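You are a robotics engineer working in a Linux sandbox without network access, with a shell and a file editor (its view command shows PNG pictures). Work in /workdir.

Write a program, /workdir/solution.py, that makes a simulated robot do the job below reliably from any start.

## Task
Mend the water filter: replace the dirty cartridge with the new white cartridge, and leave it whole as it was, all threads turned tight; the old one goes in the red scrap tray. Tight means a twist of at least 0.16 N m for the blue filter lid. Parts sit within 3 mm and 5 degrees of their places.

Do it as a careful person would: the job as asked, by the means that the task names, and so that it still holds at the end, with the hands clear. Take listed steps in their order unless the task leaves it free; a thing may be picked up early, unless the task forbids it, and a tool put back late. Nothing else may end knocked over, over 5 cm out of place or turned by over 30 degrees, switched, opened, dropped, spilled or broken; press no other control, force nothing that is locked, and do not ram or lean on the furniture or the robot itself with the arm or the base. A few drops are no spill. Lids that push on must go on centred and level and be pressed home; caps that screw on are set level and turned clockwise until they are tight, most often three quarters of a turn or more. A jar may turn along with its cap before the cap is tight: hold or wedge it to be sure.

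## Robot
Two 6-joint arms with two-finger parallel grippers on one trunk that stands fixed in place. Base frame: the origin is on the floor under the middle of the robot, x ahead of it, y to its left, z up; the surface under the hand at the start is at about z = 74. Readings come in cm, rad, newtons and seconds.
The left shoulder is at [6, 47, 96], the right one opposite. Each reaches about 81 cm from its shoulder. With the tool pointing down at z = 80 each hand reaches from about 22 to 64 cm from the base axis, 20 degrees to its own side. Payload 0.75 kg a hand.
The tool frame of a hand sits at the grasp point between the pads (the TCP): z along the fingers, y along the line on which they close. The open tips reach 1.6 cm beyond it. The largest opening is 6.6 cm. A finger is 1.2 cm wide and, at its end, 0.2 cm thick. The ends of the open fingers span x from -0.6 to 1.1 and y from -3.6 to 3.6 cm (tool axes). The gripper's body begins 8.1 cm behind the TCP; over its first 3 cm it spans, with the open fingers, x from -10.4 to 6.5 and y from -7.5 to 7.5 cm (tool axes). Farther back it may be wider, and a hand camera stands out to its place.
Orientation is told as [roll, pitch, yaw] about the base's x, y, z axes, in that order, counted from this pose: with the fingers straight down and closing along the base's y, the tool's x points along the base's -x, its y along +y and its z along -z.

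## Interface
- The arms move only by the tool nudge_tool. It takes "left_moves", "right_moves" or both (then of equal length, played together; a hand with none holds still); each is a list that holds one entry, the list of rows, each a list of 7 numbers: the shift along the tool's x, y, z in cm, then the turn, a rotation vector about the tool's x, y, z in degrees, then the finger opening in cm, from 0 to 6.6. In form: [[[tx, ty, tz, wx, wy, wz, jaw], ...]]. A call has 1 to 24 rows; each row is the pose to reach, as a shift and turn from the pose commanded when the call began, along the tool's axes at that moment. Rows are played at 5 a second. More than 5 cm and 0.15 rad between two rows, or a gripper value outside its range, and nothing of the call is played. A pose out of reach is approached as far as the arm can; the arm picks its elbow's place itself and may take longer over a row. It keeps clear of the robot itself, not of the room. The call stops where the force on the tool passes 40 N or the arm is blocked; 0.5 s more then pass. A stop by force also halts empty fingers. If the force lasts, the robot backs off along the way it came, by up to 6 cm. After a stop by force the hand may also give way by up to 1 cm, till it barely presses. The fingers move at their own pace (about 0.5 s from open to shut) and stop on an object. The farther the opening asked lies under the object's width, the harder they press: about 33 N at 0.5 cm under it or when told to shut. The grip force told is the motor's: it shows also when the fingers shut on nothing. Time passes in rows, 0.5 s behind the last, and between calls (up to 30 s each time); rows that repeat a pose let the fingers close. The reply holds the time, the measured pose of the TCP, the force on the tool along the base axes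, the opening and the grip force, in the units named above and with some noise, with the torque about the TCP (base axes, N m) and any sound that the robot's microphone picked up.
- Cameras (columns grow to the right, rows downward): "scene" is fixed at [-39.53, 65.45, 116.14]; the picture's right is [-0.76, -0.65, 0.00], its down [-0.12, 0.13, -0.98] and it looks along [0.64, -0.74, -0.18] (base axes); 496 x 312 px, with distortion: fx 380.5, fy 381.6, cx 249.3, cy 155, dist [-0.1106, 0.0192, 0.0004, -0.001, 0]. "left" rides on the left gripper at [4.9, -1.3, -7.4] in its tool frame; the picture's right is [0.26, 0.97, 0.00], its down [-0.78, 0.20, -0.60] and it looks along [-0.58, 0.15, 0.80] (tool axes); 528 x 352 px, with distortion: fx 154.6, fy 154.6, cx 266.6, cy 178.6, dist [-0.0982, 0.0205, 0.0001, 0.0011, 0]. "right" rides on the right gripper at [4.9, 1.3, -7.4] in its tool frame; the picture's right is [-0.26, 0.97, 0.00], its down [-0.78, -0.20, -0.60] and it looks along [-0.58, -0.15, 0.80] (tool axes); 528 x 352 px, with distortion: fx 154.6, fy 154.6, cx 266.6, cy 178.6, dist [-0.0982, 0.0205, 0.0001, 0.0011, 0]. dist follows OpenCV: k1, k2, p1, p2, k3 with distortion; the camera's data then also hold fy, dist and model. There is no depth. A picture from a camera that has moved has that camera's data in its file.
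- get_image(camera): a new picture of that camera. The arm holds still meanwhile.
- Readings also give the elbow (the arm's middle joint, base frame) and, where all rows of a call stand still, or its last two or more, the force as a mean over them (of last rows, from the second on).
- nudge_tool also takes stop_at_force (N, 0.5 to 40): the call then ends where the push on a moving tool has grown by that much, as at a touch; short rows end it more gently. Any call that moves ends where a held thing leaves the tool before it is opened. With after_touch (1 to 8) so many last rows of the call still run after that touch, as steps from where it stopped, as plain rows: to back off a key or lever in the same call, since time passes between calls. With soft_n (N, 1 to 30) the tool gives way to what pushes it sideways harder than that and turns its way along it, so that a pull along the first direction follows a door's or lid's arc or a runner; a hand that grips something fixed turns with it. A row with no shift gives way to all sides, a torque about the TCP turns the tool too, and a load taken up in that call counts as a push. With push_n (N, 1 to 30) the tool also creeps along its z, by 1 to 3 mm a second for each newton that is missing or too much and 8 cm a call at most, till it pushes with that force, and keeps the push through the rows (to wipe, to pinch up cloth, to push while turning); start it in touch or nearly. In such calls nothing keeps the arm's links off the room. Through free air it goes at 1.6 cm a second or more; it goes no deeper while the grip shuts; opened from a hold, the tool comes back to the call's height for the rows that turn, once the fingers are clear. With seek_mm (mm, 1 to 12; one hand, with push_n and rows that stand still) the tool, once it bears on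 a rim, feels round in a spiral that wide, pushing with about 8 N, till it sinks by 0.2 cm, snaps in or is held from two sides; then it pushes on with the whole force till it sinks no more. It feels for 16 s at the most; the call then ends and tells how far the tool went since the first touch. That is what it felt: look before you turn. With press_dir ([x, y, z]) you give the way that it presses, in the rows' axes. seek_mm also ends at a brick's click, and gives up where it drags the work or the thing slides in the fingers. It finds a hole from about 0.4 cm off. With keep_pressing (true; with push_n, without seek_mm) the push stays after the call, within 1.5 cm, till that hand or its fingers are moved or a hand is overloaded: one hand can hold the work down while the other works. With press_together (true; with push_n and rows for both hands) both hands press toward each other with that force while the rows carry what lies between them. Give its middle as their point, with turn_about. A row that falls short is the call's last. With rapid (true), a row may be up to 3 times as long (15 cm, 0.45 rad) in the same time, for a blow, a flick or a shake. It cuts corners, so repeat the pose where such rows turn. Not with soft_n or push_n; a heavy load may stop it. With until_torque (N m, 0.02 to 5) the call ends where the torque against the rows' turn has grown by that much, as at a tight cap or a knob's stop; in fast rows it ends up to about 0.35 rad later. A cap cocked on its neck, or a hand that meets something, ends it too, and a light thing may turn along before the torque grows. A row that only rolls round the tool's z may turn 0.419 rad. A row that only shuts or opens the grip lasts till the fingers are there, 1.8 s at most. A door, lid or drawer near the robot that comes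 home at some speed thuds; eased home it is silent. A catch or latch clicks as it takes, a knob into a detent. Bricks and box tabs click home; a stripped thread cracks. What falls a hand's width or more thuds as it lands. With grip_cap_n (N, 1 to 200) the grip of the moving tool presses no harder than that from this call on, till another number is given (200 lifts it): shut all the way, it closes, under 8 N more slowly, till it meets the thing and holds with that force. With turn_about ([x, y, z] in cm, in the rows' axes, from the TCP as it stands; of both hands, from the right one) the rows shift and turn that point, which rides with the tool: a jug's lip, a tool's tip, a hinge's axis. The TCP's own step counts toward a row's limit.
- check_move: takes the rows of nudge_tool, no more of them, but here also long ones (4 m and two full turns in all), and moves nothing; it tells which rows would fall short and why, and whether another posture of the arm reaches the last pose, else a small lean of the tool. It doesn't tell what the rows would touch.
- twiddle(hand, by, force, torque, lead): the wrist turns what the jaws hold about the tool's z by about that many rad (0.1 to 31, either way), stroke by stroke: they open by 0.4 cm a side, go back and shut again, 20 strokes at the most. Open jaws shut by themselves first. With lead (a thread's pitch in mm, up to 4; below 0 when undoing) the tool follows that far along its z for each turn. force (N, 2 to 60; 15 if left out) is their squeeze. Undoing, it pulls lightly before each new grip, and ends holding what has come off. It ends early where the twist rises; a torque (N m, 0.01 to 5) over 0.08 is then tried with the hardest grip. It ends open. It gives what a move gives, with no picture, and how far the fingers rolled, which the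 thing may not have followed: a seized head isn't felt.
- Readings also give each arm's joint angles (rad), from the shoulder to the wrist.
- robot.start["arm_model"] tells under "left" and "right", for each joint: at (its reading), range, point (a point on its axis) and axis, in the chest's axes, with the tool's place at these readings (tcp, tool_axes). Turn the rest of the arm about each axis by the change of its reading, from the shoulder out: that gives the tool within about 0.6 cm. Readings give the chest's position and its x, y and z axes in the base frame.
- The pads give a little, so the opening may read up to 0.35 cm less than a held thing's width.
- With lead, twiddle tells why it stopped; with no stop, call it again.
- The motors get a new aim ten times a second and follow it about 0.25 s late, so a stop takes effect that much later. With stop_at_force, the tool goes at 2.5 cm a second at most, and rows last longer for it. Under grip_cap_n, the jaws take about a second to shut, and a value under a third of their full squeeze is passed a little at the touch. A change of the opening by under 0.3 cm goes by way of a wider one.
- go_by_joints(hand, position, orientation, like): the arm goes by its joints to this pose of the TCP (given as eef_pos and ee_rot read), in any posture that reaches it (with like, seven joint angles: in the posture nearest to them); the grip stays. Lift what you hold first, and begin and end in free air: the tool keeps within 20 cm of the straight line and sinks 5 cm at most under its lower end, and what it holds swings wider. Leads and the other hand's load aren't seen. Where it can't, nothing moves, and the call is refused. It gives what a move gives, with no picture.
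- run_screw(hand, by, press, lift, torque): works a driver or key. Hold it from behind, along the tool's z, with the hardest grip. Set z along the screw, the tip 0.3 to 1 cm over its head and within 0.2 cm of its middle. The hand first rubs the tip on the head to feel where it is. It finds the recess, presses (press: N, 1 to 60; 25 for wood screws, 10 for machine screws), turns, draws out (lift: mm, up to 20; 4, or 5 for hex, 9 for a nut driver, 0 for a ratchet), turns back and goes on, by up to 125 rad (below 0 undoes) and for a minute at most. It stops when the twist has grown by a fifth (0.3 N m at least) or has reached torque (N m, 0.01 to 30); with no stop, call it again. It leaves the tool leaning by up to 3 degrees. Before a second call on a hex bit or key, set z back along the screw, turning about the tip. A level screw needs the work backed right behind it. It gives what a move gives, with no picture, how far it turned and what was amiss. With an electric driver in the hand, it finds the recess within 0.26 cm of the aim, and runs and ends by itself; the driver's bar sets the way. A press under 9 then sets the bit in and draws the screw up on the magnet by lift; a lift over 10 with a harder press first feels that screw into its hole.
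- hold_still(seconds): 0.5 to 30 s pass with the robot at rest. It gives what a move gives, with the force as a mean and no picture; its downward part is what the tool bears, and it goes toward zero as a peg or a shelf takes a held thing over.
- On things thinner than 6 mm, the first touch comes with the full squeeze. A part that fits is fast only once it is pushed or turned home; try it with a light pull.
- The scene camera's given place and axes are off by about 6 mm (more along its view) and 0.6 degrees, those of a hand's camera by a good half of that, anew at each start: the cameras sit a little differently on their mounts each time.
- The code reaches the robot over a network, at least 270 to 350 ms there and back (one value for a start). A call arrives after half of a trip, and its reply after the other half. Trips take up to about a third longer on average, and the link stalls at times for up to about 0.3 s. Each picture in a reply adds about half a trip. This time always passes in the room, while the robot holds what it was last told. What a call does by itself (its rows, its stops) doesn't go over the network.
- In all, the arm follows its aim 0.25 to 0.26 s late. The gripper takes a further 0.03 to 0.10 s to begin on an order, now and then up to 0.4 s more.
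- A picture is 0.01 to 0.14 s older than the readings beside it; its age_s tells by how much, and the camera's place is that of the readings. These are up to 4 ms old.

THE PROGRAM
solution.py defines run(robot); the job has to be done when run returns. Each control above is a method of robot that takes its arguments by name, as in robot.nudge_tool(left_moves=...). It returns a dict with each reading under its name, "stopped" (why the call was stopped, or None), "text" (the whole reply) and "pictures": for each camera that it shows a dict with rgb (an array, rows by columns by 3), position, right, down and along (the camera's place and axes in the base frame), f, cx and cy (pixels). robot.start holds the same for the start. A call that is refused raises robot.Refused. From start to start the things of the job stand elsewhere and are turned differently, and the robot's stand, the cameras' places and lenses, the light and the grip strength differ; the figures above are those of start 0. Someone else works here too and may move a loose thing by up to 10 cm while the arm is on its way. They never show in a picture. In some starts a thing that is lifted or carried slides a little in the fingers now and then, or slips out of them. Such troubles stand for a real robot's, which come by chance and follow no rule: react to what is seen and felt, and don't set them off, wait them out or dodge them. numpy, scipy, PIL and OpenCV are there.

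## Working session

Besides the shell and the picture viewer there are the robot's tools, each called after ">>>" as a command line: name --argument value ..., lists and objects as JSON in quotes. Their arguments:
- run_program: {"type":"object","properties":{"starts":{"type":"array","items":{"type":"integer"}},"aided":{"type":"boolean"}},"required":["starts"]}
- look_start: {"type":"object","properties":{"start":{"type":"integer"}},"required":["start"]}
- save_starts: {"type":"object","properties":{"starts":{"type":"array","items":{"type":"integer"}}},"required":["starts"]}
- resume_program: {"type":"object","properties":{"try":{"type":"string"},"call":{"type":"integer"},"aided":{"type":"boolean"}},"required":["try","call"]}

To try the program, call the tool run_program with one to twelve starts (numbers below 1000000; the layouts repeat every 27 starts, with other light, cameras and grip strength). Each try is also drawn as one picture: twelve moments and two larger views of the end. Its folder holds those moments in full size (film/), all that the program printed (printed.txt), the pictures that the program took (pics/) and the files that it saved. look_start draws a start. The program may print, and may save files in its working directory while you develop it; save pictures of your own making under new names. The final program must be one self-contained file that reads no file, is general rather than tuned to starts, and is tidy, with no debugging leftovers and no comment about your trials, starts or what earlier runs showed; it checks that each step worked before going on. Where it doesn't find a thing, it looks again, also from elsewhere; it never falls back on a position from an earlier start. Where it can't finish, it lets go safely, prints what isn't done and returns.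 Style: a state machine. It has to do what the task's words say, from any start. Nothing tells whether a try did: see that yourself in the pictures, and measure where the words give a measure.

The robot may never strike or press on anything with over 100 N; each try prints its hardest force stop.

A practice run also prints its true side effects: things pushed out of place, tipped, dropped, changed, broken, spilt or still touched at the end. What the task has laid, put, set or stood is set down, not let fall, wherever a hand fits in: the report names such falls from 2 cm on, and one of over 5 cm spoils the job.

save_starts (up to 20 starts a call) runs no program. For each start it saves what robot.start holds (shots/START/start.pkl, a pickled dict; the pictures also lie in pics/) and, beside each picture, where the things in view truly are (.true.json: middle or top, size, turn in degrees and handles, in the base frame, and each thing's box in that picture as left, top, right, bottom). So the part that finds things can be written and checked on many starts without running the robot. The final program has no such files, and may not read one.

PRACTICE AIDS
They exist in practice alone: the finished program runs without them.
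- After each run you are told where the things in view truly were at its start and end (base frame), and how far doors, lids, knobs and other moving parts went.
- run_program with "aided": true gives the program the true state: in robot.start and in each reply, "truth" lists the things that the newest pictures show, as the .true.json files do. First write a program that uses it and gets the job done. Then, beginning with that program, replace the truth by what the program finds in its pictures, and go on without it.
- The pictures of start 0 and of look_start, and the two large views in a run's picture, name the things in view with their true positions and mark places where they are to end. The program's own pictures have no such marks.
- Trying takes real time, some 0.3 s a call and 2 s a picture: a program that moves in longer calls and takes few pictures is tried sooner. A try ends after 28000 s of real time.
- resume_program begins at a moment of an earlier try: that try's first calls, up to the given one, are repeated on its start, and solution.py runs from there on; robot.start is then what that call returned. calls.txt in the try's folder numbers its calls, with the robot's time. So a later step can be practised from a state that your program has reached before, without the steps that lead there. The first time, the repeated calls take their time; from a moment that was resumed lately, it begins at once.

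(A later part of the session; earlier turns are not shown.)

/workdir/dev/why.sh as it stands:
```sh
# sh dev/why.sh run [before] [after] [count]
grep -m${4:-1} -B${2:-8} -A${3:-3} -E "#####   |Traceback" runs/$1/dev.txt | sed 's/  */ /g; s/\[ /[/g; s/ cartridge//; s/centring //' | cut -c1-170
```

>>> run_program --starts '[41,42,34,36,40,44,45,46,47,48,49,50]' --aided true

```text
start 41: the program ran to its end; ended at 751 s after 438 calls; force stops 1, the hardest at 40 N; side effects: none; picture: runs/016_start41/film.png
truly, at the start (base frame, cm): water filter housing middle [52.6, -13.4, 80.5], turned -121.0 degrees; white cartridge middle [57.2, 8.4, 80.1], turned -115.0 degrees; blue filter lid middle [52.6, -13.4, 89.7], turned -121.0 degrees; dirty cartridge middle [52.6, -13.4, 83.7], turned -121.0 degrees; scrap tray top [49.0, -32.0, 74.4], turned -90.0 degrees; cap holder middle [40.0, 2.0, 75.1], turned -90.0 degrees; brown pizza box lid flap middle [50.5, 26.2, 74.1], turned to 0.0 degrees (shut 90.0, open 0.0)
truly, at the end (base frame, cm): water filter housing middle [48.5, -16.2, 80.5], turned -122.0 degrees; white cartridge middle [48.4, -16.2, 83.7], turned -156.0 degrees; blue filter lid middle [48.5, -16.2, 89.7], turned 53.0 degrees; dirty cartridge middle [48.9, -32.5, 80.5], turned -138.0 degrees; scrap tray top [48.8, -32.6, 74.4], turned -89.0 degrees; brown pizza box right lid wing middle [39.2, 37.7, 74.1], turned to 0.0 degrees (shut 90.0, open 0.0); brown pizza box right back ear middle [38.2, 50.4, 74.1], turned to 0.0 degrees (shut 90.0, open 0.0); red scrap tray middle [48.8, -32.6, 75.5], turned -89.0 degrees; brown pizza box lid middle [50.5, 38.0, 74.1], turned to 0.0 degrees (shut 90.0, open 0.0); brown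 pizza box lid flap middle [50.5, 26.2, 74.1], turned to 0.0 degrees (shut 90.0, open 0.0); brown pizza box back wall middle [50.5, 50.3, 74.1], turned to -0.0 degrees (shut 90.0, open 0.0); brown pizza box left lid wing middle [61.8, 37.7, 74.1], turned to 0.0 degrees (shut 90.0, open 0.0); brown pizza box middle [50.5, 63.2, 74.1], turned 180.0 degrees; brown pizza box left back ear middle [62.8, 50.4, 74.1], turned to 0.0 degrees (shut 90.0, open 0.0)
truly, parts that move: brown pizza box lid flap turns from 90 (shut) to 0 (open) degrees: 0 at the start, 0 to 0 on the way, 0 at the end; brown pizza box right lid wing turns from 90 (shut) to 0 (open) degrees: 0 at the start, 0 to 0 on the way, 0 at the end; brown pizza box lid turns from 90 (shut) to 0 (open) degrees: 0 at the start, 0 to 0 on the way, 0 at the end; brown pizza box left lid wing turns from 90 (shut) to 0 (open) degrees: 0 at the start, 0 to 0 on the way, 0 at the end; brown pizza box back wall turns from 90 (shut) to 0 (open) degrees: -0 at the start, -0 to -0 on the way, -0 at the end; brown pizza box right back ear turns from 90 (shut) to 0 (open) degrees: 0 at the start, 0 to 0 on the way, 0 at the end; brown pizza box left back ear turns from 90 (shut) to 0 (open) degrees: 0 at the start, 0 to 0 on the way, 0 at the end; brown pizza box right side turns from 90 (shut) to 0 (open) degrees: 0 at the start, 0 to 0 on the way, 0 at the end
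  row 5 steps farther than a row can; nothing moved
  the right arm was stopped: stopped in row 2 (right hand): the force on the tool passed its limit at 40 N (the readings are from after the stop); the commanded pose is now the measured one
  the right hand cannot get at the housing
  the right hand cannot get at the housing
  the right hand cannot get at the housing
  the right hand cannot get at the housing
Not done: the step put_back and those after it.

start 42: the program ran to its end; ended at 639 s after 371 calls; force stops 0; side effects: none; picture: runs/016_start42/film.png
truly, at the start (base frame, cm): water filter housing middle [38.4, -12.1, 80.5], turned -74.0 degrees; white cartridge middle [51.0, 1.6, 80.1], turned -14.0 degrees; blue filter lid middle [38.4, -12.1, 89.7], turned -74.0 degrees; dirty cartridge middle [38.4, -12.1, 83.7], turned -74.0 degrees; scrap tray top [44.0, -32.0, 74.4], turned -90.0 degrees; cap holder middle [35.0, 2.0, 75.1], turned -90.0 degrees; red scrap tray middle [44.0, -32.0, 75.5], turned -90.0 degrees; brown pizza box lid flap middle [45.5, 26.2, 74.1], turned to 0.0 degrees (shut 90.0, open 0.0); leaflet middle [71.9, -39.7, 87.3], turned -89.0 degrees
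truly, at the end (base frame, cm): water filter housing middle [38.5, -12.1, 80.5], turned -75.0 degrees; white cartridge middle [38.4, -12.1, 83.7], turned -13.0 degrees; blue filter lid middle [38.5, -12.1, 89.7], turned 81.0 degrees; dirty cartridge middle [44.1, -32.0, 80.5], turned -100.0 degrees; scrap tray top [44.0, -32.0, 74.4], turned -90.0 degrees; brown pizza box right lid wing middle [34.2, 37.7, 74.1], turned to 0.0 degrees (shut 90.0, open 0.0); red scrap tray middle [44.0, -32.0, 75.5], turned -90.0 degrees; brown pizza box lid middle [45.5, 38.0, 74.1], turned to 0.0 degrees (shut 90.0, open 0.0); brown pizza box lid flap middle [45.5, 26.2, 74.1], turned to 0.0 degrees (shut 90.0, open 0.0); brown pizza box left lid wing middle [56.8, 37.7, 74.1], turned to 0.0 degrees (shut 90.0, open 0.0); leaflet middle [71.9, -39.7, 87.3], turned -89.0 degrees
truly, parts that move: brown pizza box lid flap turns from 90 (shut) to 0 (open) degrees: 0 at the start, 0 to 0 on the way, 0 at the end; brown pizza box right lid wing turns from 90 (shut) to 0 (open) degrees: 0 at the start, 0 to 0 on the way, 0 at the end; brown pizza box lid turns from 90 (shut) to 0 (open) degrees: 0 at the start, 0 to 0 on the way, 0 at the end; brown pizza box left lid wing turns from 90 (shut) to 0 (open) degrees: 0 at the start, 0 to 0 on the way, 0 at the end; brown pizza box back wall turns from 90 (shut) to 0 (open) degrees: -0 at the start, -0 to -0 on the way, -0 at the end; brown pizza box left back ear turns from 90 (shut) to 0 (open) degrees: 0 at the start, 0 to 0 on the way, 0 at the end; brown pizza box right back ear turns from 90 (shut) to 0 (open) degrees: 0 at the start, 0 to 0 on the way, 0 at the end; brown pizza box right side turns from 90 (shut) to 0 (open) degrees: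 0 at the start, 0 to 0 on the way, 0 at the end
  the lid is not where the hand expects it

start 34: the program ran to its end; ended at 534 s after 338 calls; force stops 0; side effects: none; picture: runs/016_start34/film.png
truly, at the start (base frame, cm): water filter housing middle [48.3, -12.0, 80.5], turned -98.0 degrees; white cartridge middle [58.2, 6.7, 80.1], turned -96.0 degrees; blue filter lid middle [48.3, -12.0, 89.7], turned -98.0 degrees; dirty cartridge middle [48.3, -12.0, 83.7], turned -98.0 degrees; scrap tray top [54.0, -32.0, 74.4], turned -90.0 degrees; cap holder middle [45.0, 2.0, 75.1], turned -90.0 degrees; brown pizza box lid flap middle [55.5, 26.2, 74.1], turned to 0.0 degrees (shut 90.0, open 0.0); brown pizza box right lid wing middle [44.2, 37.7, 74.1], turned to 0.0 degrees (shut 90.0, open 0.0)
truly, at the end (base frame, cm): water filter housing middle [47.1, -13.3, 80.5], turned -96.0 degrees; white cartridge middle [47.0, -13.3, 83.7], turned -130.0 degrees; yellow centring cap middle [47.0, -13.3, 90.1], turned -97.0 degrees; blue filter lid middle [40.9, -24.6, 77.8], turned -30.0 degrees; dirty cartridge middle [54.1, -32.0, 80.5], turned -119.0 degrees; scrap tray top [54.0, -32.0, 74.4], turned -90.0 degrees; red scrap tray middle [54.0, -32.0, 75.5], turned -90.0 degrees; brown pizza box lid middle [55.5, 38.0, 74.1], turned to 0.0 degrees (shut 90.0, open 0.0); brown pizza box lid flap middle [55.5, 26.2, 74.1], turned to 0.0 degrees (shut 90.0, open 0.0)
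truly, parts that move: brown pizza box lid flap turns from 90 (shut) to 0 (open) degrees: 0 at the start, 0 to 0 on the way, 0 at the end; brown pizza box right lid wing turns from 90 (shut) to 0 (open) degrees: 0 at the start, 0 to 0 on the way, 0 at the end; brown pizza box lid turns from 90 (shut) to 0 (open) degrees: 0 at the start, 0 to 0 on the way, 0 at the end; brown pizza box left lid wing turns from 90 (shut) to 0 (open) degrees: 0 at the start, 0 to 0 on the way, 0 at the end; brown pizza box right back ear turns from 90 (shut) to 0 (open) degrees: 0 at the start, 0 to 0 on the way, 0 at the end; brown pizza box back wall turns from 90 (shut) to 0 (open) degrees: -0 at the start, -0 to -0 on the way, -0 at the end; brown pizza box right side turns from 90 (shut) to 0 (open) degrees: 0 at the start, 0 to 0 on the way, 0 at the end
  the fingers missed the centring cap
  the fingers missed the centring cap
  the left hand cannot get at the lid
  the left hand cannot get at the lid
  the left hand cannot get at the lid
  the left hand cannot get at the lid
Not done: the step set_lid and those after it.

start 36: the program ran to its end; ended at 648 s after 369 calls; force stops 0; side effects: none; picture: runs/016_start36/film.png
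truly, at the start (base frame, cm): water filter housing middle [37.7, -18.8, 80.5], turned -72.0 degrees; white cartridge middle [54.2, 13.6, 80.1], turned -83.0 degrees; blue filter lid middle [37.7, -18.8, 89.7], turned -72.0 degrees; dirty cartridge middle [37.7, -18.8, 83.7], turned -72.0 degrees; scrap tray top [44.0, -37.0, 74.4], turned -90.0 degrees; cap holder middle [35.0, -3.0, 75.1], turned -90.0 degrees; brown pizza box lid flap middle [45.5, 21.2, 74.1], turned to 0.0 degrees (shut 90.0, open 0.0); brown pizza box right lid wing middle [34.2, 32.7, 74.1], turned to 0.0 degrees (shut 90.0, open 0.0); red scrap tray middle [44.0, -37.0, 75.5], turned -90.0 degrees; brown pizza box lid middle [45.5, 33.1, 74.1], turned to 0.0 degrees (shut 90.0, open 0.0)
truly, at the end (base frame, cm): water filter housing middle [37.9, -18.6, 80.5], turned -72.0 degrees; white cartridge middle [37.9, -18.5, 83.7], turned -104.0 degrees; yellow centring cap middle [37.9, -18.5, 90.1], turned -67.0 degrees; blue filter lid middle [37.9, -18.6, 89.7], turned -80.0 degrees; dirty cartridge middle [44.1, -36.8, 80.5], turned -99.0 degrees; scrap tray top [44.0, -37.0, 74.4], turned -90.0 degrees; brown pizza box right lid wing middle [34.2, 32.7, 74.1], turned to 0.0 degrees (shut 90.0, open 0.0); red scrap tray middle [44.0, -37.0, 75.5], turned -90.0 degrees; brown pizza box right back ear middle [33.2, 45.4, 74.1], turned to 0.0 degrees (shut 90.0, open 0.0); brown pizza box lid middle [45.5, 33.1, 74.1], turned to 0.0 degrees (shut 90.0, open 0.0); brown pizza box back wall middle [45.5, 45.4, 74.1], turned to -0.0 degrees (shut 90.0, open 0.0); brown pizza box lid flap middle [45.5, 21.2, 74.1], turned to 0.0 degrees (shut 90.0, open 0.0); brown pizza box left lid wing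 middle [56.8, 32.7, 74.1], turned to 0.0 degrees (shut 90.0, open 0.0)
truly, parts that move: brown pizza box lid flap turns from 90 (shut) to 0 (open) degrees: 0 at the start, 0 to 0 on the way, 0 at the end; brown pizza box right lid wing turns from 90 (shut) to 0 (open) degrees: 0 at the start, 0 to 0 on the way, 0 at the end; brown pizza box lid turns from 90 (shut) to 0 (open) degrees: 0 at the start, 0 to 0 on the way, 0 at the end; brown pizza box left lid wing turns from 90 (shut) to 0 (open) degrees: 0 at the start, 0 to 0 on the way, 0 at the end; brown pizza box back wall turns from 90 (shut) to 0 (open) degrees: -0 at the start, -0 to -0 on the way, -0 at the end; brown pizza box right back ear turns from 90 (shut) to 0 (open) degrees: 0 at the start, 0 to 0 on the way, 0 at the end; brown pizza box left back ear turns from 90 (shut) to 0 (open) degrees: 0 at the start, 0 to 0 on the way, 0 at the end; brown pizza box left side turns from 90 (shut) to 0 (open) degrees: 0 at the start, 0 to 0 on the way, 0 at the end

start 40: the program ran to its end; ended at 648 s after 376 calls; force stops 0; side effects: none; picture: runs/016_start40/film.png
truly, at the start (base frame, cm): water filter housing middle [46.1, -11.8, 80.5], turned -106.0 degrees; white cartridge middle [54.4, 4.6, 80.1], turned 105.0 degrees; blue filter lid middle [46.1, -11.8, 89.7], turned -106.0 degrees; dirty cartridge middle [46.1, -11.8, 83.7], turned -106.0 degrees; scrap tray top [44.0, -32.0, 74.4], turned -90.0 degrees; cap holder middle [35.0, 2.0, 75.1], turned -90.0 degrees; red scrap tray middle [44.0, -32.0, 75.5], turned -90.0 degrees; leaflet middle [70.7, -39.4, 87.3], turned -94.0 degrees; brown pizza box lid flap middle [45.5, 26.2, 74.1], turned to 0.0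 degrees (shut 90.0, open 0.0)
truly, at the end (base frame, cm): water filter housing middle [46.0, -11.8, 80.5], turned -106.0 degrees; white cartridge middle [45.9, -11.8, 83.7], turned 71.0 degrees; blue filter lid middle [46.0, -11.8, 89.7], turned -107.0 degrees; dirty cartridge middle [44.1, -32.0, 80.5], turned -127.0 degrees; scrap tray top [44.0, -32.0, 74.4], turned -90.0 degrees; brown pizza box right lid wing middle [34.2, 37.7, 74.1], turned to 0.0 degrees (shut 90.0, open 0.0); red scrap tray middle [44.0, -32.0, 75.5], turned -90.0 degrees; brown pizza box right back ear middle [33.2, 50.4, 74.1], turned to 0.0 degrees (shut 90.0, open 0.0); brown pizza box lid middle [45.5, 38.0, 74.1], turned to 0.0 degrees (shut 90.0, open 0.0); brown pizza box back wall middle [45.5, 50.3, 74.1], turned to -0.0 degrees (shut 90.0, open 0.0); brown pizza box lid flap middle [45.5, 26.2, 74.1], turned to 0.0 degrees (shut 90.0, open 0.0); brown pizza box left lid wing middle [56.8, 37.7, 74.1], turned to 0.0 degrees (shut 90.0, open 0.0); brown pizza box right side middle [33.2, 63.2, 74.1], turned to 0.0 degrees (shut 90.0, open 0.0); brown pizza box left back ear middle [57.8, 50.4, 74.1], turned to 0.0 degrees (shut 90.0, open 0.0); brown pizza box middle [45.5, 63.2, 74.1], turned 180.0 degrees; leaflet middle [70.7, -39.4, 87.3], turned -94.0 degrees
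truly, parts that move: brown pizza box lid flap turns from 90 (shut) to 0 (open) degrees: 0 at the start, 0 to 0 on the way, 0 at the end; brown pizza box right lid wing turns from 90 (shut) to 0 (open) degrees: 0 at the start, 0 to 0 on the way, 0 at the end; brown pizza box lid turns from 90 (shut) to 0 (open) degrees: 0 at the start, 0 to 0 on the way, 0 at the end; brown pizza box left lid wing turns from 90 (shut) to 0 (open) degrees: 0 at the start, 0 to 0 on the way, 0 at the end; brown pizza box back wall turns from 90 (shut) to 0 (open) degrees: -0 at the start, -0 to -0 on the way, -0 at the end; brown pizza box left back ear turns from 90 (shut) to 0 (open) degrees: 0 at the start, 0 to 0 on the way, 0 at the end; brown pizza box right back ear turns from 90 (shut) to 0 (open) degrees: 0 at the start, 0 to 0 on the way, 0 at the end; brown pizza box right side turns from 90 (shut) to 0 (open) degrees: 0 at the start, 0 to 0 on the way, 0 at the end

start 44: the program ran to its end; ended at 619 s after 376 calls; force stops 0; side effects: none; picture: runs/016_start44/film.png
truly, at the start (base frame, cm): water filter housing middle [48.1, -15.0, 80.5], turned -104.0 degrees; white cartridge middle [56.4, 16.0, 80.1], turned 140.0 degrees; blue filter lid middle [48.1, -15.0, 89.7], turned -104.0 degrees; dirty cartridge middle [48.1, -15.0, 83.7], turned -104.0 degrees; scrap tray top [44.0, -32.0, 74.4], turned -90.0 degrees; cap holder middle [35.0, 2.0, 75.1], turned -90.0 degrees; brown pizza box lid flap middle [45.5, 26.2, 74.1], turned to 0.0 degrees (shut 90.0, open 0.0); red scrap tray middle [44.0, -32.0, 75.5], turned -90.0 degrees; brown pizza box right lid wing middle [34.2, 37.7, 74.1], turned to 0.0 degrees (shut 90.0, open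 0.0); brown pizza box lid middle [45.5, 38.1, 74.1], turned to 0.0 degrees (shut 90.0, open 0.0)
truly, at the end (base frame, cm): water filter housing middle [47.6, -13.8, 80.5], turned -112.0 degrees; white cartridge middle [47.6, -13.7, 83.7], turned 99.0 degrees; yellow centring cap middle [47.6, -13.8, 90.1], turned -108.0 degrees; blue filter lid middle [47.6, -13.8, 89.7], turned -123.0 degrees; dirty cartridge middle [43.9, -32.2, 80.5], turned -114.0 degrees; scrap tray top [44.0, -32.0, 74.4], turned -90.0 degrees; brown pizza box right lid wing middle [34.2, 37.7, 74.1], turned to 0.0 degrees (shut 90.0, open 0.0); red scrap tray middle [44.0, -32.0, 75.5], turned -90.0 degrees; brown pizza box lid middle [45.5, 38.1, 74.1], turned to 0.0 degrees (shut 90.0, open 0.0); brown pizza box right back ear middle [33.2, 50.4, 74.1], turned to 0.0 degrees (shut 90.0, open 0.0); brown pizza box back wall middle [45.5, 50.4, 74.1], turned to -0.0 degrees (shut 90.0, open 0.0); brown pizza box lid flap middle [45.5, 26.2, 74.1], turned to 0.0 degrees (shut 90.0, open 0.0); brown pizza box left lid wing middle [56.8, 37.7, 74.1], turned to 0.0 degrees (shut 90.0, open 0.0); brown pizza box right side middle [33.2, 63.2, 74.1], turned to 0.0 degrees (shut 90.0, open 0.0); brown pizza box left back ear middle [57.8, 50.4, 74.1], turned to 0.0 degrees (shut 90.0, open 0.0); brown pizza box middle [45.5, 63.2, 74.1], turned -180.0 degrees
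truly, parts that move: brown pizza box lid flap turns from 90 (shut) to 0 (open) degrees: 0 at the start, 0 to 0 on the way, 0 at the end; brown pizza box right lid wing turns from 90 (shut) to 0 (open) degrees: 0 at the start, 0 to 0 on the way, 0 at the end; brown pizza box lid turns from 90 (shut) to 0 (open) degrees: 0 at the start, 0 to 0 on the way, 0 at the end; brown pizza box left lid wing turns from 90 (shut) to 0 (open) degrees: 0 at the start, 0 to 0 on the way, 0 at the end; brown pizza box back wall turns from 90 (shut) to 0 (open) degrees: -0 at the start, -0 to -0 on the way, -0 at the end; brown pizza box left back ear turns from 90 (shut) to 0 (open) degrees: 0 at the start, 0 to 0 on the way, 0 at the end; brown pizza box right back ear turns from 90 (shut) to 0 (open) degrees: 0 at the start, 0 to 0 on the way, 0 at the end; brown pizza box right side turns from 90 (shut) to 0 (open) degrees: 0 at the start, 0 to 0 on the way, 0 at the end

start 45: the program ran to its end; ended at 592 s after 344 calls; force stops 0; side effects: none; picture: runs/016_start45/film.png
truly, at the start (base frame, cm): water filter housing middle [44.9, -11.5, 80.5], turned -81.0 degrees; white cartridge middle [45.7, 3.2, 80.1], turned -75.0 degrees; blue filter lid middle [44.9, -11.5, 89.7], turned -81.0 degrees; dirty cartridge middle [44.9, -11.5, 83.7], turned -81.0 degrees; scrap tray top [44.0, -32.0, 74.4], turned -90.0 degrees; cap holder middle [35.0, 2.0, 75.1], turned -90.0 degrees; brown pizza box lid flap middle [45.5, 26.2, 74.1], turned to 0.0 degrees (shut 90.0, open 0.0); red scrap tray middle [44.0, -32.0, 75.5], turned -90.0 degrees
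truly, at the end (base frame, cm): water filter housing middle [44.9, -11.4, 80.5], turned -81.0 degrees; white cartridge middle [44.8, -11.4, 83.7], turned -104.0 degrees; blue filter lid middle [44.9, -11.4, 89.7], turned -80.0 degrees; dirty cartridge middle [43.9, -31.7, 80.5], turned -102.0 degrees; scrap tray top [44.0, -32.0, 74.4], turned -90.0 degrees; brown pizza box right lid wing middle [34.2, 37.7, 74.1], turned to 0.0 degrees (shut 90.0, open 0.0); red scrap tray middle [44.0, -32.0, 75.5], turned -90.0 degrees; brown pizza box lid middle [45.5, 38.1, 74.1], turned to 0.0 degrees (shut 90.0, open 0.0); brown pizza box right back ear middle [33.2, 50.4, 74.1], turned to 0.0 degrees (shut 90.0, open 0.0); brown pizza box back wall middle [45.5, 50.4, 74.1], turned to -0.0 degrees (shut 90.0, open 0.0); brown pizza box lid flap middle [45.5, 26.2, 74.1], turned to 0.0 degrees (shut 90.0, open 0.0); brown pizza box left lid wing middle [56.8, 37.7, 74.1], turned to 0.0 degrees (shut 90.0, open 0.0); leaflet middle [67.6, -38.7, 87.3], turned -97.0 degrees
truly, parts that move: brown pizza box lid flap turns from 90 (shut) to 0 (open) degrees: 0 at the start, 0 to 0 on the way, 0 at the end; brown pizza box right lid wing turns from 90 (shut) to 0 (open) degrees: 0 at the start, 0 to 0 on the way, 0 at the end; brown pizza box lid turns from 90 (shut) to 0 (open) degrees: 0 at the start, 0 to 0 on the way, 0 at the end; brown pizza box left lid wing turns from 90 (shut) to 0 (open) degrees: 0 at the start, 0 to 0 on the way, 0 at the end; brown pizza box back wall turns from 90 (shut) to 0 (open) degrees: -0 at the start, -0 to -0 on the way, -0 at the end; brown pizza box left back ear turns from 90 (shut) to 0 (open) degrees: 0 at the start, 0 to 0 on the way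, 0 at the end; brown pizza box right back ear turns from 90 (shut) to 0 (open) degrees: 0 at the start, 0 to 0 on the way, 0 at the end; brown pizza box right side turns from 90 (shut) to 0 (open) degrees: 0 at the start, 0 to 0 on the way, 0 at the end

start 46: the program ran to its end; ended at 717 s after 425 calls; force stops 0; side effects: none; picture: runs/016_start46/film.png
truly, at the start (base frame, cm): water filter housing middle [44.6, -10.7, 80.5], turned -90.0 degrees; white cartridge middle [55.6, 9.0, 80.1], turned -163.0 degrees; blue filter lid middle [44.6, -10.7, 89.7], turned -90.0 degrees; dirty cartridge middle [44.6, -10.7, 83.7], turned -90.0 degrees; scrap tray top [44.0, -32.0, 74.4], turned -90.0 degrees; cap holder middle [35.0, 2.0, 75.1], turned -90.0 degrees; red scrap tray middle [44.0, -32.0, 75.5], turned -90.0 degrees; leaflet middle [65.5, -40.7, 87.3], turned -87.0 degrees; brown pizza box lid flap middle [45.5, 26.2, 74.1], turned to 0.0 degrees (shut 90.0, open 0.0)
truly, at the end (base frame, cm): water filter housing middle [44.3, -10.7, 80.5], turned -91.0 degrees; white cartridge middle [44.2, -10.7, 83.7], turned -144.0 degrees; blue filter lid middle [44.3, -10.7, 89.7], turned 140.0 degrees; dirty cartridge middle [44.0, -31.9, 80.5], turned -112.0 degrees; scrap tray top [44.0, -32.0, 74.4], turned -90.0 degrees; brown pizza box right lid wing middle [34.2, 37.7, 74.1], turned to 0.0 degrees (shut 90.0, open 0.0); red scrap tray middle [44.0, -32.0, 75.5], turned -90.0 degrees; brown pizza box lid middle [45.5, 38.0, 74.1], turned to 0.0 degrees (shut 90.0, open 0.0); brown pizza box lid flap middle [45.5, 26.2, 74.1], turned to 0.0 degrees (shut 90.0, open 0.0); brown pizza box back wall middle [45.5, 50.3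, 74.1], turned to -0.0 degrees (shut 90.0, open 0.0); leaflet middle [65.5, -40.7, 87.3], turned -87.0 degrees; brown pizza box left lid wing middle [56.8, 37.7, 74.1], turned to 0.0 degrees (shut 90.0, open 0.0)
truly, parts that move: brown pizza box lid flap turns from 90 (shut) to 0 (open) degrees: 0 at the start, 0 to 0 on the way, 0 at the end; brown pizza box right lid wing turns from 90 (shut) to 0 (open) degrees: 0 at the start, 0 to 0 on the way, 0 at the end; brown pizza box lid turns from 90 (shut) to 0 (open) degrees: 0 at the start, 0 to 0 on the way, 0 at the end; brown pizza box left lid wing turns from 90 (shut) to 0 (open) degrees: 0 at the start, 0 to 0 on the way, 0 at the end; brown pizza box back wall turns from 90 (shut) to 0 (open) degrees: -0 at the start, -0 to -0 on the way, -0 at the end; brown pizza box left back ear turns from 90 (shut) to 0 (open) degrees: 0 at the start, 0 to 0 on the way, 0 at the end; brown pizza box right back ear turns from 90 (shut) to 0 (open) degrees: 0 at the start, 0 to 0 on the way, 0 at the end; brown pizza box right side turns from 90 (shut) to 0 (open) degrees: 0 at the start, 0 to 0 on the way, 0 at the end
  the lid does not sit in its place

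start 47: the program ran to its end; ended at 510 s after 318 calls; force stops 0; side effects: none; picture: runs/016_start47/film.png
truly, at the start (base frame, cm): water filter housing middle [49.5, -15.4, 80.5], turned -83.0 degrees; white cartridge middle [38.8, 10.8, 80.1], turned 68.0 degrees; blue filter lid middle [49.5, -15.4, 89.7], turned -83.0 degrees; dirty cartridge middle [49.5, -15.4, 83.7], turned -83.0 degrees; scrap tray top [44.0, -37.0, 74.4], turned -90.0 degrees; red scrap tray middle [44.0, -37.0, 75.5], turned -90.0 degrees; cap holder middle [35.0, -3.0, 75.1], turned -90.0 degrees; leaflet middle [75.0, -45.9, 87.3], turned -88.0 degrees; brown pizza box lid flap middle [45.5, 21.2, 74.1], turned to 0.0 degrees (shut 90.0, open 0.0); brown pizza box right lid wing middle [34.2, 32.7, 74.1], turned to 0.0 degrees (shut 90.0, open 0.0)
truly, at the end (base frame, cm): water filter housing middle [49.5, -15.3, 80.5], turned -83.0 degrees; white cartridge middle [49.6, -15.3, 83.7], turned 45.0 degrees; yellow centring cap middle [49.6, -15.3, 90.1], turned -65.0 degrees; blue filter lid middle [40.4, 0.8, 77.0], turned 150.0 degrees; dirty cartridge middle [43.7, -36.8, 80.5], turned -104.0 degrees; scrap tray top [44.0, -37.0, 74.4], turned -90.0 degrees; brown pizza box right lid wing middle [34.2, 32.7, 74.1], turned to 0.0 degrees (shut 90.0, open 0.0); red scrap tray middle [44.0, -37.0, 75.5], turned -90.0 degrees; brown pizza box right back ear middle [33.2, 45.4, 74.1], turned to 0.0 degrees (shut 90.0, open 0.0); brown pizza box lid middle [45.5, 33.0, 74.1], turned to 0.0 degrees (shut 90.0, open 0.0); brown pizza box back wall middle [45.5, 45.3, 74.1], turned to -0.0 degrees (shut 90.0, open 0.0); brown pizza box right side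 middle [33.2, 58.2, 74.1], turned to 0.0 degrees (shut 90.0, open 0.0); brown pizza box lid flap middle [45.5, 21.2, 74.1], turned to 0.0 degrees (shut 90.0, open 0.0); brown pizza box middle [45.5, 58.2, 74.1], turned 180.0 degrees; brown pizza box left lid wing middle [56.8, 32.7, 74.1], turned to 0.0 degrees (shut 90.0, open 0.0); brown pizza box left back ear middle [57.8, 45.4, 74.1], turned to 0.0 degrees (shut 90.0, open 0.0)
truly, parts that move: brown pizza box lid flap turns from 90 (shut) to 0 (open) degrees: 0 at the start, 0 to 0 on the way, 0 at the end; brown pizza box right lid wing turns from 90 (shut) to 0 (open) degrees: 0 at the start, 0 to 0 on the way, 0 at the end; brown pizza box lid turns from 90 (shut) to 0 (open) degrees: 0 at the start, 0 to 0 on the way, 0 at the end; brown pizza box left lid wing turns from 90 (shut) to 0 (open) degrees: 0 at the start, 0 to 0 on the way, 0 at the end; brown pizza box back wall turns from 90 (shut) to 0 (open) degrees: -0 at the start, -0 to -0 on the way, -0 at the end; brown pizza box right back ear turns from 90 (shut) to 0 (open) degrees: 0 at the start, 0 to 0 on the way, 0 at the end; brown pizza box left back ear turns from 90 (shut) to 0 (open) degrees: 0 at the start, 0 to 0 on the way, 0 at the end; brown pizza box right side turns from 90 (shut) to 0 (open) degrees: 0 at the start, 0 to 0 on the way, 0 at the end
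  the lid is not to be seen
  the lid is not to be seen
  the lid is not to be seen
  the lid is not to be seen
Not done: the step set_lid and those after it.

start 48: the program ran to its end; ended at 614 s after 361 calls; force stops 0; side effects: none; picture: runs/016_start48/film.png
truly, at the start (base frame, cm): water filter housing middle [52.2, -11.5, 80.5], turned -118.0 degrees; white cartridge middle [45.5, 3.5, 80.1], turned 14.0 degrees; blue filter lid middle [52.2, -11.5, 89.7], turned -118.0 degrees; dirty cartridge middle [52.2, -11.5, 83.7], turned -118.0 degrees; scrap tray top [44.0, -32.0, 74.4], turned -90.0 degrees; cap holder middle [35.0, 2.0, 75.1], turned -90.0 degrees; brown pizza box lid flap middle [45.5, 26.2, 74.1], turned to 0.0 degrees (shut 90.0, open 0.0); red scrap tray middle [44.0, -32.0, 75.5], turned -90.0 degrees; brown pizza box right lid wing middle [34.2, 37.7, 74.1], turned to 0.0 degrees (shut 90.0, open 0.0)
truly, at the end (base frame, cm): water filter housing middle [47.8, -14.8, 80.5], turned -118.0 degrees; white cartridge middle [47.8, -15.0, 83.8], turned 0.0 degrees; blue filter lid middle [46.9, -17.4, 91.5], turned -129.0 degrees; dirty cartridge middle [44.2, -32.2, 80.5], turned -134.0 degrees; scrap tray top [44.0, -32.0, 74.4], turned -90.0 degrees; brown pizza box right lid wing middle [34.2, 37.7, 74.1], turned to 0.0 degrees (shut 90.0, open 0.0); red scrap tray middle [44.0, -32.0, 75.5], turned -90.0 degrees; brown pizza box lid middle [45.5, 38.0, 74.1], turned to 0.0 degrees (shut 90.0, open 0.0); brown pizza box lid flap middle [45.5, 26.2, 74.1], turned to 0.0 degrees (shut 90.0, open 0.0); brown pizza box left lid wing middle [56.8, 37.7, 74.1], turned to 0.0 degrees (shut 90.0, open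 0.0)
truly, parts that move: brown pizza box lid flap turns from 90 (shut) to 0 (open) degrees: 0 at the start, 0 to 0 on the way, 0 at the end; brown pizza box right lid wing turns from 90 (shut) to 0 (open) degrees: 0 at the start, 0 to 0 on the way, 0 at the end; brown pizza box lid turns from 90 (shut) to 0 (open) degrees: 0 at the start, 0 to 0 on the way, 0 at the end; brown pizza box left lid wing turns from 90 (shut) to 0 (open) degrees: 0 at the start, 0 to 0 on the way, 0 at the end; brown pizza box back wall turns from 90 (shut) to 0 (open) degrees: -0 at the start, -0 to -0 on the way, -0 at the end; brown pizza box left back ear turns from 90 (shut) to 0 (open) degrees: 0 at the start, 0 to 0 on the way, 0 at the end; brown pizza box right back ear turns from 90 (shut) to 0 (open) degrees: 0 at the start, 0 to 0 on the way, 0 at the end; brown pizza box right side turns from 90 (shut) to 0 (open) degrees: 0 at the start, 0 to 0 on the way, 0 at the end
  the right arm was stopped: stopped in row 2 (right hand): the arm was blocked; the commanded pose is now the measured one
  the lid is not to be seen
  the lid is not to be seen
  the lid is not to be seen
  the lid is not to be seen
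Not done: the step set_lid and those after it.

start 49: the program ran to its end; ended at 620 s after 366 calls; force stops 0; side effects: none; picture: runs/016_start49/film.png
truly, at the start (base frame, cm): water filter housing middle [41.5, -12.1, 80.5], turned -72.0 degrees; white cartridge middle [50.9, 7.1, 80.1], turned -27.0 degrees; blue filter lid middle [41.5, -12.1, 89.7], turned -72.0 degrees; dirty cartridge middle [41.5, -12.1, 83.7], turned -72.0 degrees; scrap tray top [44.0, -32.0, 74.4], turned -90.0 degrees; cap holder middle [35.0, 2.0, 75.1], turned -90.0 degrees; red scrap tray middle [44.0, -32.0, 75.5], turned -90.0 degrees; brown pizza box lid flap middle [45.5, 26.2, 74.1], turned to 0.0 degrees (shut 90.0, open 0.0)
truly, at the end (base frame, cm): water filter housing middle [41.4, -12.0, 80.5], turned -72.0 degrees; white cartridge middle [41.3, -12.0, 83.7], turned -33.0 degrees; blue filter lid middle [41.4, -12.0, 89.7], turned -91.0 degrees; dirty cartridge middle [44.0, -32.1, 80.5], turned -94.0 degrees; scrap tray top [44.0, -32.0, 74.4], turned -90.0 degrees; brown pizza box right lid wing middle [34.2, 37.7, 74.1], turned to 0.0 degrees (shut 90.0, open 0.0); red scrap tray middle [44.0, -32.0, 75.5], turned -90.0 degrees; brown pizza box lid middle [45.5, 38.0, 74.1], turned to 0.0 degrees (shut 90.0, open 0.0); brown pizza box lid flap middle [45.5, 26.2, 74.1], turned to 0.0 degrees (shut 90.0, open 0.0); brown pizza box left lid wing middle [56.8, 37.7, 74.1], turned to 0.0 degrees (shut 90.0, open 0.0)
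truly, parts that move: brown pizza box lid flap turns from 90 (shut) to 0 (open) degrees: 0 at the start, 0 to 0 on the way, 0 at the end; brown pizza box right lid wing turns from 90 (shut) to 0 (open) degrees: 0 at the start, 0 to 0 on the way, 0 at the end; brown pizza box lid turns from 90 (shut) to 0 (open) degrees: 0 at the start, 0 to 0 on the way, 0 at the end; brown pizza box left lid wing turns from 90 (shut) to 0 (open) degrees: 0 at the start, 0 to 0 on the way, 0 at the end; brown pizza box back wall turns from 90 (shut) to 0 (open) degrees: -0 at the start, -0 to -0 on the way, -0 at the end; brown pizza box left back ear turns from 90 (shut) to 0 (open) degrees: 0 at the start, 0 to 0 on the way, 0 at the end; brown pizza box right back ear turns from 90 (shut) to 0 (open) degrees: 0 at the start, 0 to 0 on the way, 0 at the end; brown pizza box right side turns from 90 (shut) to 0 (open) degrees: 0 at the start, 0 to 0 on the way, 0 at the end

start 50: the program ran to its end; ended at 695 s after 422 calls; force stops 0; side effects: none; picture: runs/016_start50/film.png
truly, at the start (base frame, cm): water filter housing middle [51.6, -13.3, 80.5], turned -104.0 degrees; white cartridge middle [53.6, 1.0, 80.1], turned 40.0 degrees; blue filter lid middle [51.6, -13.3, 89.7], turned -104.0 degrees; dirty cartridge middle [51.6, -13.3, 83.7], turned -104.0 degrees; scrap tray top [44.0, -32.0, 74.4], turned -90.0 degrees; cap holder middle [35.0, 2.0, 75.1], turned -90.0 degrees; brown pizza box lid flap middle [45.5, 26.2, 74.1], turned to 0.0 degrees (shut 90.0, open 0.0); red scrap tray middle [44.0, -32.0, 75.5], turned -90.0 degrees
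truly, at the end (base frame, cm): water filter housing middle [49.0, -16.2, 80.5], turned -102.0 degrees; white cartridge middle [48.9, -16.1, 83.7], turned 16.0 degrees; blue filter lid middle [49.0, -16.2, 89.7], turned -80.0 degrees; dirty cartridge middle [43.9, -31.8, 80.5], turned -92.0 degrees; scrap tray top [44.0, -32.0, 74.4], turned -90.0 degrees; brown pizza box right lid wing middle [34.2, 37.7, 74.1], turned to 0.0 degrees (shut 90.0, open 0.0); red scrap tray middle [44.0, -32.0, 75.5], turned -90.0 degrees; brown pizza box lid middle [45.5, 38.0, 74.1], turned to 0.0 degrees (shut 90.0, open 0.0); brown pizza box lid flap middle [45.5, 26.2, 74.1], turned to 0.0 degrees (shut 90.0, open 0.0); brown pizza box back wall middle [45.5, 50.3, 74.1], turned to -0.0 degrees (shut 90.0, open 0.0); brown pizza box left lid wing middle [56.8, 37.7, 74.1], turned to 0.0 degrees (shut 90.0, open 0.0); brown pizza box middle [45.5, 63.2, 74.1], turned 180.0 degrees
truly, parts that move: brown pizza box lid flap turns from 90 (shut) to 0 (open) degrees: 0 at the start, 0 to 0 on the way, 0 at the end; brown pizza box right lid wing turns from 90 (shut) to 0 (open) degrees: 0 at the start, 0 to 0 on the way, 0 at the end; brown pizza box lid turns from 90 (shut) to 0 (open) degrees: 0 at the start, 0 to 0 on the way, 0 at the end; brown pizza box left lid wing turns from 90 (shut) to 0 (open) degrees: 0 at the start, 0 to 0 on the way, 0 at the end; brown pizza box back wall turns from 90 (shut) to 0 (open) degrees: -0 at the start, -0 to -0 on the way, -0 at the end; brown pizza box right back ear turns from 90 (shut) to 0 (open) degrees: 0 at the start, 0 to 0 on the way, 0 at the end; brown pizza box left back ear turns from 90 (shut) to 0 (open) degrees: 0 at the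 start, 0 to 0 on the way, 0 at the end; brown pizza box right side turns from 90 (shut) to 0 (open) degrees: 0 at the start, 0 to 0 on the way, 0 at the end
  the right arm was stopped: stopped in row 1 (right hand): the arm was blocked; the commanded pose is now the measured one
  the new cartridge does not sit in its place
  the right hand cannot get at the housing
  the right hand cannot get at the housing
  the right hand cannot get at the housing
  the right hand cannot get at the housing
Not done: the step put_back and those after it.
```

```bash
cd /workdir && for s in 41 42 34; do echo == $s; sh dev/why.sh 016_start$s 7 3 2; done
```

```text
== 41
[205] lower n1 gap -0.29 l [56.65 9.05 85.91] y-37 l27.6 Fz4 Tz-0.01 j6.60 
[210] seize n7 l [56.68 8.98 85.48] y-37 l27.6 Fz-0 Tz0.01 j3.73 hold [-0.25 0.09 11.37] new[57.4, 8.5, 80.2] y-115.0 t0
[213] check_hold new [57.02 8.93 76.31] y1 t0.5 | err [-0.36 0.28 -0.09] y-116.0 t0 hold [-0.41 0.22 11.47] l27.9 [0.96]
[217] check_hold new [51.01 -0.21 77.2 ] y-8 t0.3 | err [-0.19 0.22 0.2 ] y-125.0 t0 hold [-0.41 0.22 11.47] l27.9 [0.87]
[221] lower n3 gap 0.56 l [50.96 0.14 85.43] y-46 l29.1 Fz12 Tz0.04 j3.73 new[51.5, -0.2, 80.1] y-125.0 t1
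[225] release n4 l [50.49 0.45 89.6 ] y-46 l27.7 Fz-3 Tz0.02 j6.60
[226] measure new [51.28 0.09 73.93] y-8 t0.3 | err [-0.26 0.31 -0.07] y-125.0 t0 [0.92, 0.92]
[226] ##### row 5 steps farther than a row can; nothing moved
[226] ##### insert_new
[232] find new [51.24 0.26 74. ] y-1 t0.0 | err [-0.26 0.46 -0. ] y-125.0 t0 [0.76]
[235] lower n1 gap -0.07 r [51.09 -0.06 86.13] y66 l26.9 Fz2 Tz0.03 j6.58 
--
[310] check_hold lid [36.62 -8.86 76.89] y18 t3.4 | err [-0.14 0.17 0.08] y-162.0 t0 hold [-0.14 0.15 2.53] l17.4 [0.33, 0.28, 0.28, 0.27, 0.6, 0.68]
[313] check_hold lid [45.24 -7.7 95.41] y93 t3.0 | err [-0.39 0.25 0.11] y-87.0 t4 hold [-0.05 0.05 2.51] l15.1 [0.86]
[313] find housing [49.11 -15.41 74. ] y59 t0.0 | err [0.01 0.49 -0. ] y-121.0 t0 [0.86]
[316] check_hold lid [49.55 -15.37 93.13] y59 t1.4 | err [-0.25 0.42 0.23] y-122.0 t1 hold [-0.08 0.11 2.54] l13.8 [0.56, 0.24, 0.33, 0.35, 0.34, 0.75]
[323] lower n4 gap -0.17 r [49.08 -15.43 91.67] y2 l14.0 Fz3 Tz-0.04 j5.70 lid[49.5, -15.8, 92.8] y-122.0 t1
[324] lower n1 gap -0.39 r [48.82 -15.62 90.24] y1 l13.3 Fz3 Tz0.00 j5.70 lid[49.2, -16.0, 91.4] y-122.0 t2
[329] TEXT ['stopped in row 2 (right hand): the force on the tool passed its limit at 40 N (the readings are from after the stop); the commanded pose is now the measured 
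[329] ##### the right arm was stopped: stopped in row 2 (right hand): the force on the tool passed its limit at 40 N (the readings are from after the stop); the commanded
[329] ##### set_lid
[333] check_hold lid [45.14 -6.74 94.21] y93 t2.6 | err [-0.3 0.3 0.11] y-88.0 t1 hold [-0.05 0.07 3.16] l16.5 [0.9]
[333] find housing [48.54 -15.96 74. ] y59 t0.0 | err [0.04 0.44 -0. ] y-121.0 t0 [0.94]
== 42
[29] find cap holder [35.17 2.23 74. ] y1 t0.0 | err [0.17 0.23 0.05] y-90.0 t0 [0.98]
[29] find scrap tray [44.29 -31.74 74. ] y90 t0.0 | err [0.29 0.26 0. ] y-90.0 t0 [0.71, 0.71, 0.71]
[29] find lid [38.74 -11.91 85.9 ] y106 t0.0 | err [0.34 0.19 0. ] y-74.0 t0 [0.75]
[29] ##### unscrew
[32] find housing [38.78 -11.77 74. ] y106 t0.0 | err [0.38 0.33 -0. ] y-74.0 t0 [0.99]
[33] find lid [38.64 -12.04 85.9 ] y12 t0.0 | err [0.24 0.06 -0. ] y-74.0 t0 [0.22, 0.3, 0.85]
[36] measure lid NOT THERE [0.48, 0.49]
[36] ##### the lid is not where the hand expects it
[36] ##### unscrew
[40] find housing [38.85 -11.86 74. ] y106 t0.0 | err [0.45 0.24 -0. ] y-74.0 t0 [1.0]
[41] find lid [38.81 -11.91 85.9 ] y107 t0.0 | err [0.41 0.19 0. ] y-74.0 t0 [0.86]
== 34
[252] lower n4 gap -0.08 r [46.61 -13.4 97.28] y40 l26.7 Fz1 Tz0.03 j3.73 new[47.1, -13.1, 92.1] y-130.0 t1
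[257] lower n5 gap -0.24 r [46.62 -13.57 89.92] y40 l26.4 Fz3 Tz-0.02 j3.73 new[47.1, -13.3, 84.7] y-130.0 t1
[262] lower n3 gap 0.67 r [46.82 -13.26 88.93] y39 l27.5 Fz11 Tz0.09 j3.73 new[47.2, -13.0, 83.7] y-130.0 t1
[266] release n4 r [45.98 -12.78 92.95] y40 l26.2 Fz-5 Tz0.02 j6.61
[267] measure new [46.78 -13.33 77.63] y-25 t0.5 | err [-0.37 -0.12 0.03] y-130.0 t0 [0.73, 0.73]
[267] ##### refit_cap
[271] find cap [44.55 2.08 76.3 ] y-0 t0.0 | err [-0.45 -0.02 0. ] y-44.0 t0 [0.88]
[276] ##### the fingers missed the cap
[276] ##### refit_cap
[280] find cap [44.51 2.24 76.3 ] y-0 t0.0 | err [-0.39 -0.06 0. ] y-48.0 t0 [0.86]
[286] ##### the fingers missed the cap
[286] ##### refit_cap
[291] find cap [44.94 2.24 76.3 ] y-0 t0.0 | err [-0.46 -0.06 0. ] y-48.0 t0 [0.85]
[297] seize n6 r [45.11 2.03 78.74] y92 l17.6 Fz1 Tz0.07 j1.24 hold [0.1 -0.24 2.2 ] cen[45.4, 2.4, 76.7] y-46.0 t0
```

```bash
cd /workdir && for s in 46 47 48 50; do echo == $s; sh dev/why.sh 016_start$s 9 3 1; done; python3 dev/slides.py runs/016*
```

```text
== 46
[288] check_hold lid [31.16 -12.85 76.65] y106 t2.0 | err [0.3 0.47 0.05] y-75.0 t0 hold [-0.1 0.04 2.79] l16.3 [0.45, 0.3, 0.22, 0.21, 0.46, 0.59]
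[291] check_hold lid [40.69 -3.59 94.28] y136 t0.6 | err [-0.07 0.43 0.18] y-45.0 t2 hold [-0.1 -0.01 2.78] l16.8 [0.59, 0.56, 0.17, 0.23, 0.26, 0.68]
[291] find housing [44.94 -10.08 74. ] y91 t0.0 | err [0.24 0.62 -0. ] y-89.0 t0 [1.01]
[294] check_hold lid [45.08 -10.24 92.93] y90 t0.1 | err [0.19 0.66 0.13] y-91.0 t2 hold [-0.09 0.03 2.79] l16.4 [0.46, 0.21, 0.29, 0.31, 0.34, 0.7]
[299] lower n3 gap -0.16 r [45.01 -10.1 91.93] y-2 l16.7 Fz4 Tz-0.05 j5.80 lid[44.9, -10.6, 92.8] y-90.0 t2
[300] lower n1 gap -0.30 r [44.93 -10.14 90.58] y-2 l16.5 Fz3 Tz-0.02 j5.80 lid[44.8, -10.7, 91.4] y-90.0 t2
[303] lower n3 gap 0.85 r [45.16 -10.2 89.84] y-2 l17.1 Fz12 Tz0.01 j5.80 lid[45.1, -10.7, 90.7] y-90.0 t3
[307] release n4 r [44.72 -10.25 97.25] y-2 l15.5 Fz-2 Tz-0.01 j6.60
[308] measure lid [45.21 -10.11 86.93] y90 t1.5 | err [0.21 0.57 0.03] y-90.0 t3 [0.54, 0.67]
[308] ##### the lid does not sit in its place
[308] ##### set_lid
[312] find housing [44.91 -10.12 74. ] y91 t0.0 | err [0.21 0.58 -0. ] y-89.0 t0 [1.01]
[315] find lid [45.31 -10.12 86.8 ] y82 t0.0 | err [0.21 0.58 -0.1 ] y-90.0 t3 [0.7, 0.68, 0.7]
== 47
[255] lower n1 gap -0.38 r [49.2 -15.26 90.32] y-2 l17.5 Fz3 Tz-0.07 j5.73 lid[49.6, -15.3, 91.4] y-82.0 t3
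[258] lower n3 gap 0.74 r [49.53 -15.37 89.53] y-2 l18.9 Fz11 Tz0.01 j5.73 lid[50.2, -15.4, 90.7] y-82.0 t4
[259] TEXT ['heard: thud, thud']
[262] release n4 r [48.92 -15.33 97.15] y-2 l16.9 Fz-4 Tz0.04 j6.60
[263] measure lid NOT THERE [0.11, 0.22]
[264] find lid NOT FOUND []
[267] find lid NOT FOUND [0.14, 0.15, 0.14]
[269] find lid NOT FOUND [0.14, 0.16, 0.14]
[272] find lid NOT FOUND [0.2, 0.17, 0.2]
[272] ##### the lid is not to be seen
[272] ##### set_lid
[275] find housing [49.38 -15.17 74. ] y97 t0.0 | err [-0.12 0.13 -0. ] y-83.0 t0 [0.97]
[278] find lid NOT FOUND [0.34, 0.26, 0.29]
== 48
[29] find scrap tray [44.31 -32.16 74. ] y90 t0.0 | err [0.31 -0.16 0. ] y-90.0 t0 [0.66, 0.65, 0.66]
[29] find lid [52.62 -11.45 85.9 ] y60 t0.0 | err [0.42 0.05 0. ] y-118.0 t0 [0.76]
[29] ##### unscrew
[32] find housing [52.49 -11.58 74. ] y62 t0.0 | err [0.29 -0.08 -0. ] y-118.0 t0 [1.01]
[35] find housing [52.45 -11.58 74. ] y62 t0.0 | err [0.25 -0.08 -0. ] y-118.0 t0 [0.9]
[38] lower n2 gap 0.04 r [52.29 -11.82 90.8 ] y37 l25.7 Fz4 Tz-0.01 j6.60 
[44] seize n9 r [52.22 -11.68 90.17] y37 l25.8 Fz-3 Tz-0.10 j5.77 hold [-0.24 0.02 16.07] hou[52.2, -11.5, 80.5] y-118.0 t0
[49] TEXT ['stopped in row 2 (right hand): the arm was blocked; the commanded pose is now the measured one']
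[50] lower n1 gap 0.28 r [47.9 -14.97 90.14] y37 l25.5 Fz16 Tz0.09 j5.77 hou[47.8, -14.8, 80.5] y-118.0 t0
[53] ##### the right arm was stopped: stopped in row 2 (right hand): the arm was blocked; the commanded pose is now the measured one
[53] ##### unscrew
[57] find housing [48.26 -14.78 74. ] y62 t0.0 | err [0.46 0.02 -0. ] y-118.0 t0 [1.02]
[58] find lid [48.34 -14.9 85.9 ] y61 t0.0 | err [0.54 -0.1 0. ] y-118.0 t0 [0.16, 0.2, 0.78]
== 50
[29] find scrap tray [43.85 -31.86 74. ] y90 t0.0 | err [-0.15 0.14 -0. ] y-90.0 t0 [0.74, 0.74, 0.74]
[29] find lid [51.56 -13.2 85.9 ] y76 t0.0 | err [-0.04 0.1 -0. ] y-104.0 t0 [0.78]
[29] ##### unscrew
[32] find housing [51.72 -13.02 74. ] y76 t0.0 | err [0.12 0.28 -0. ] y-104.0 t0 [1.01]
[35] find housing [51.7 -13.13 74. ] y76 t0.0 | err [0.1 0.17 -0. ] y-104.0 t0 [0.93]
[38] lower n2 gap -0.58 r [51.46 -13.37 90.18] y37 l25.3 Fz3 Tz0.00 j6.61 
[40] seize n5 r [51.64 -13.32 90.01] y37 l25.7 Fz7 Tz0.08 j5.77 hold [-0.17 0.1 16.03] hou[51.6, -13.3, 80.5] y-104.0 t0
[46] TEXT ['stopped in row 1 (right hand): the arm was blocked; the commanded pose is now the measured one']
[47] lower n1 gap 0.26 r [48.46 -15.81 89.97] y36 l25.5 Fz20 Tz0.09 j5.74 hou[48.4, -15.8, 80.5] y-105.0 t0
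[50] ##### the right arm was stopped: stopped in row 1 (right hand): the arm was blocked; the commanded pose is now the measured one
[50] ##### unscrew
[54] find housing [48.51 -15.55 74. ] y75 t0.0 | err [0.11 0.25 -0. ] y-105.0 t0 [0.99]
[55] find lid [48.4 -15.67 85.9 ] y103 t0.0 | err [-0. 0.13 0. ] y-105.0 t0 [0.26, 0.36, 0.96]
016_start34 grip 32
016_start36 grip 22
016_start40 grip 27
016_start41 grip 27
  [120] lid slid at first [ 0.07  0.03 -0.58] tilt 2 move [-0.19 -0.03  1.69] []
  [121] lid slid [ 0.   -0.03 -0.83] tilt 2->1 t+3s move [0.21 0.03 0.93] Fz-5.3 j5.75
  [331] lid slid [-0.1  -0.03 -0.57] tilt 0->1 t+36s move [-3.58  8.28  1.26] Fz-5.3 j5.7
016_start42 grip 24
  [113] lid slid [-0.02  0.06 -1.57] tilt 0->2 t+4s move [-0.09  0.04  1.87] Fz-4.5 j5.7
016_start44 grip 33
016_start45 grip 30
  [102] lid slid at first [ 0.1   0.11 -0.28] tilt 3 move [-0.12 -0.03  1.59] []
016_start46 grip 33
016_start47 grip 22
  MOVED lid [258-259] [ 50.2 -15.4  90.7]->[43.1 -1.7 77.4] y150.0
  MOVED lid [259-260] [43.1 -1.7 77.4]->[40.4  0.8 77. ] y150.0
016_start48 grip 33
  MOVED lid [304-305] [ 48.1 -14.5  90.7]->[ 46.9 -17.4  91.5] y-129.0
016_start49 grip 26
016_start50 grip 33
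  [170] old cartridge slid at first [ 0.32  0.21 -1.75] tilt 0 move [-0.16 -0.15  1.75] []
```

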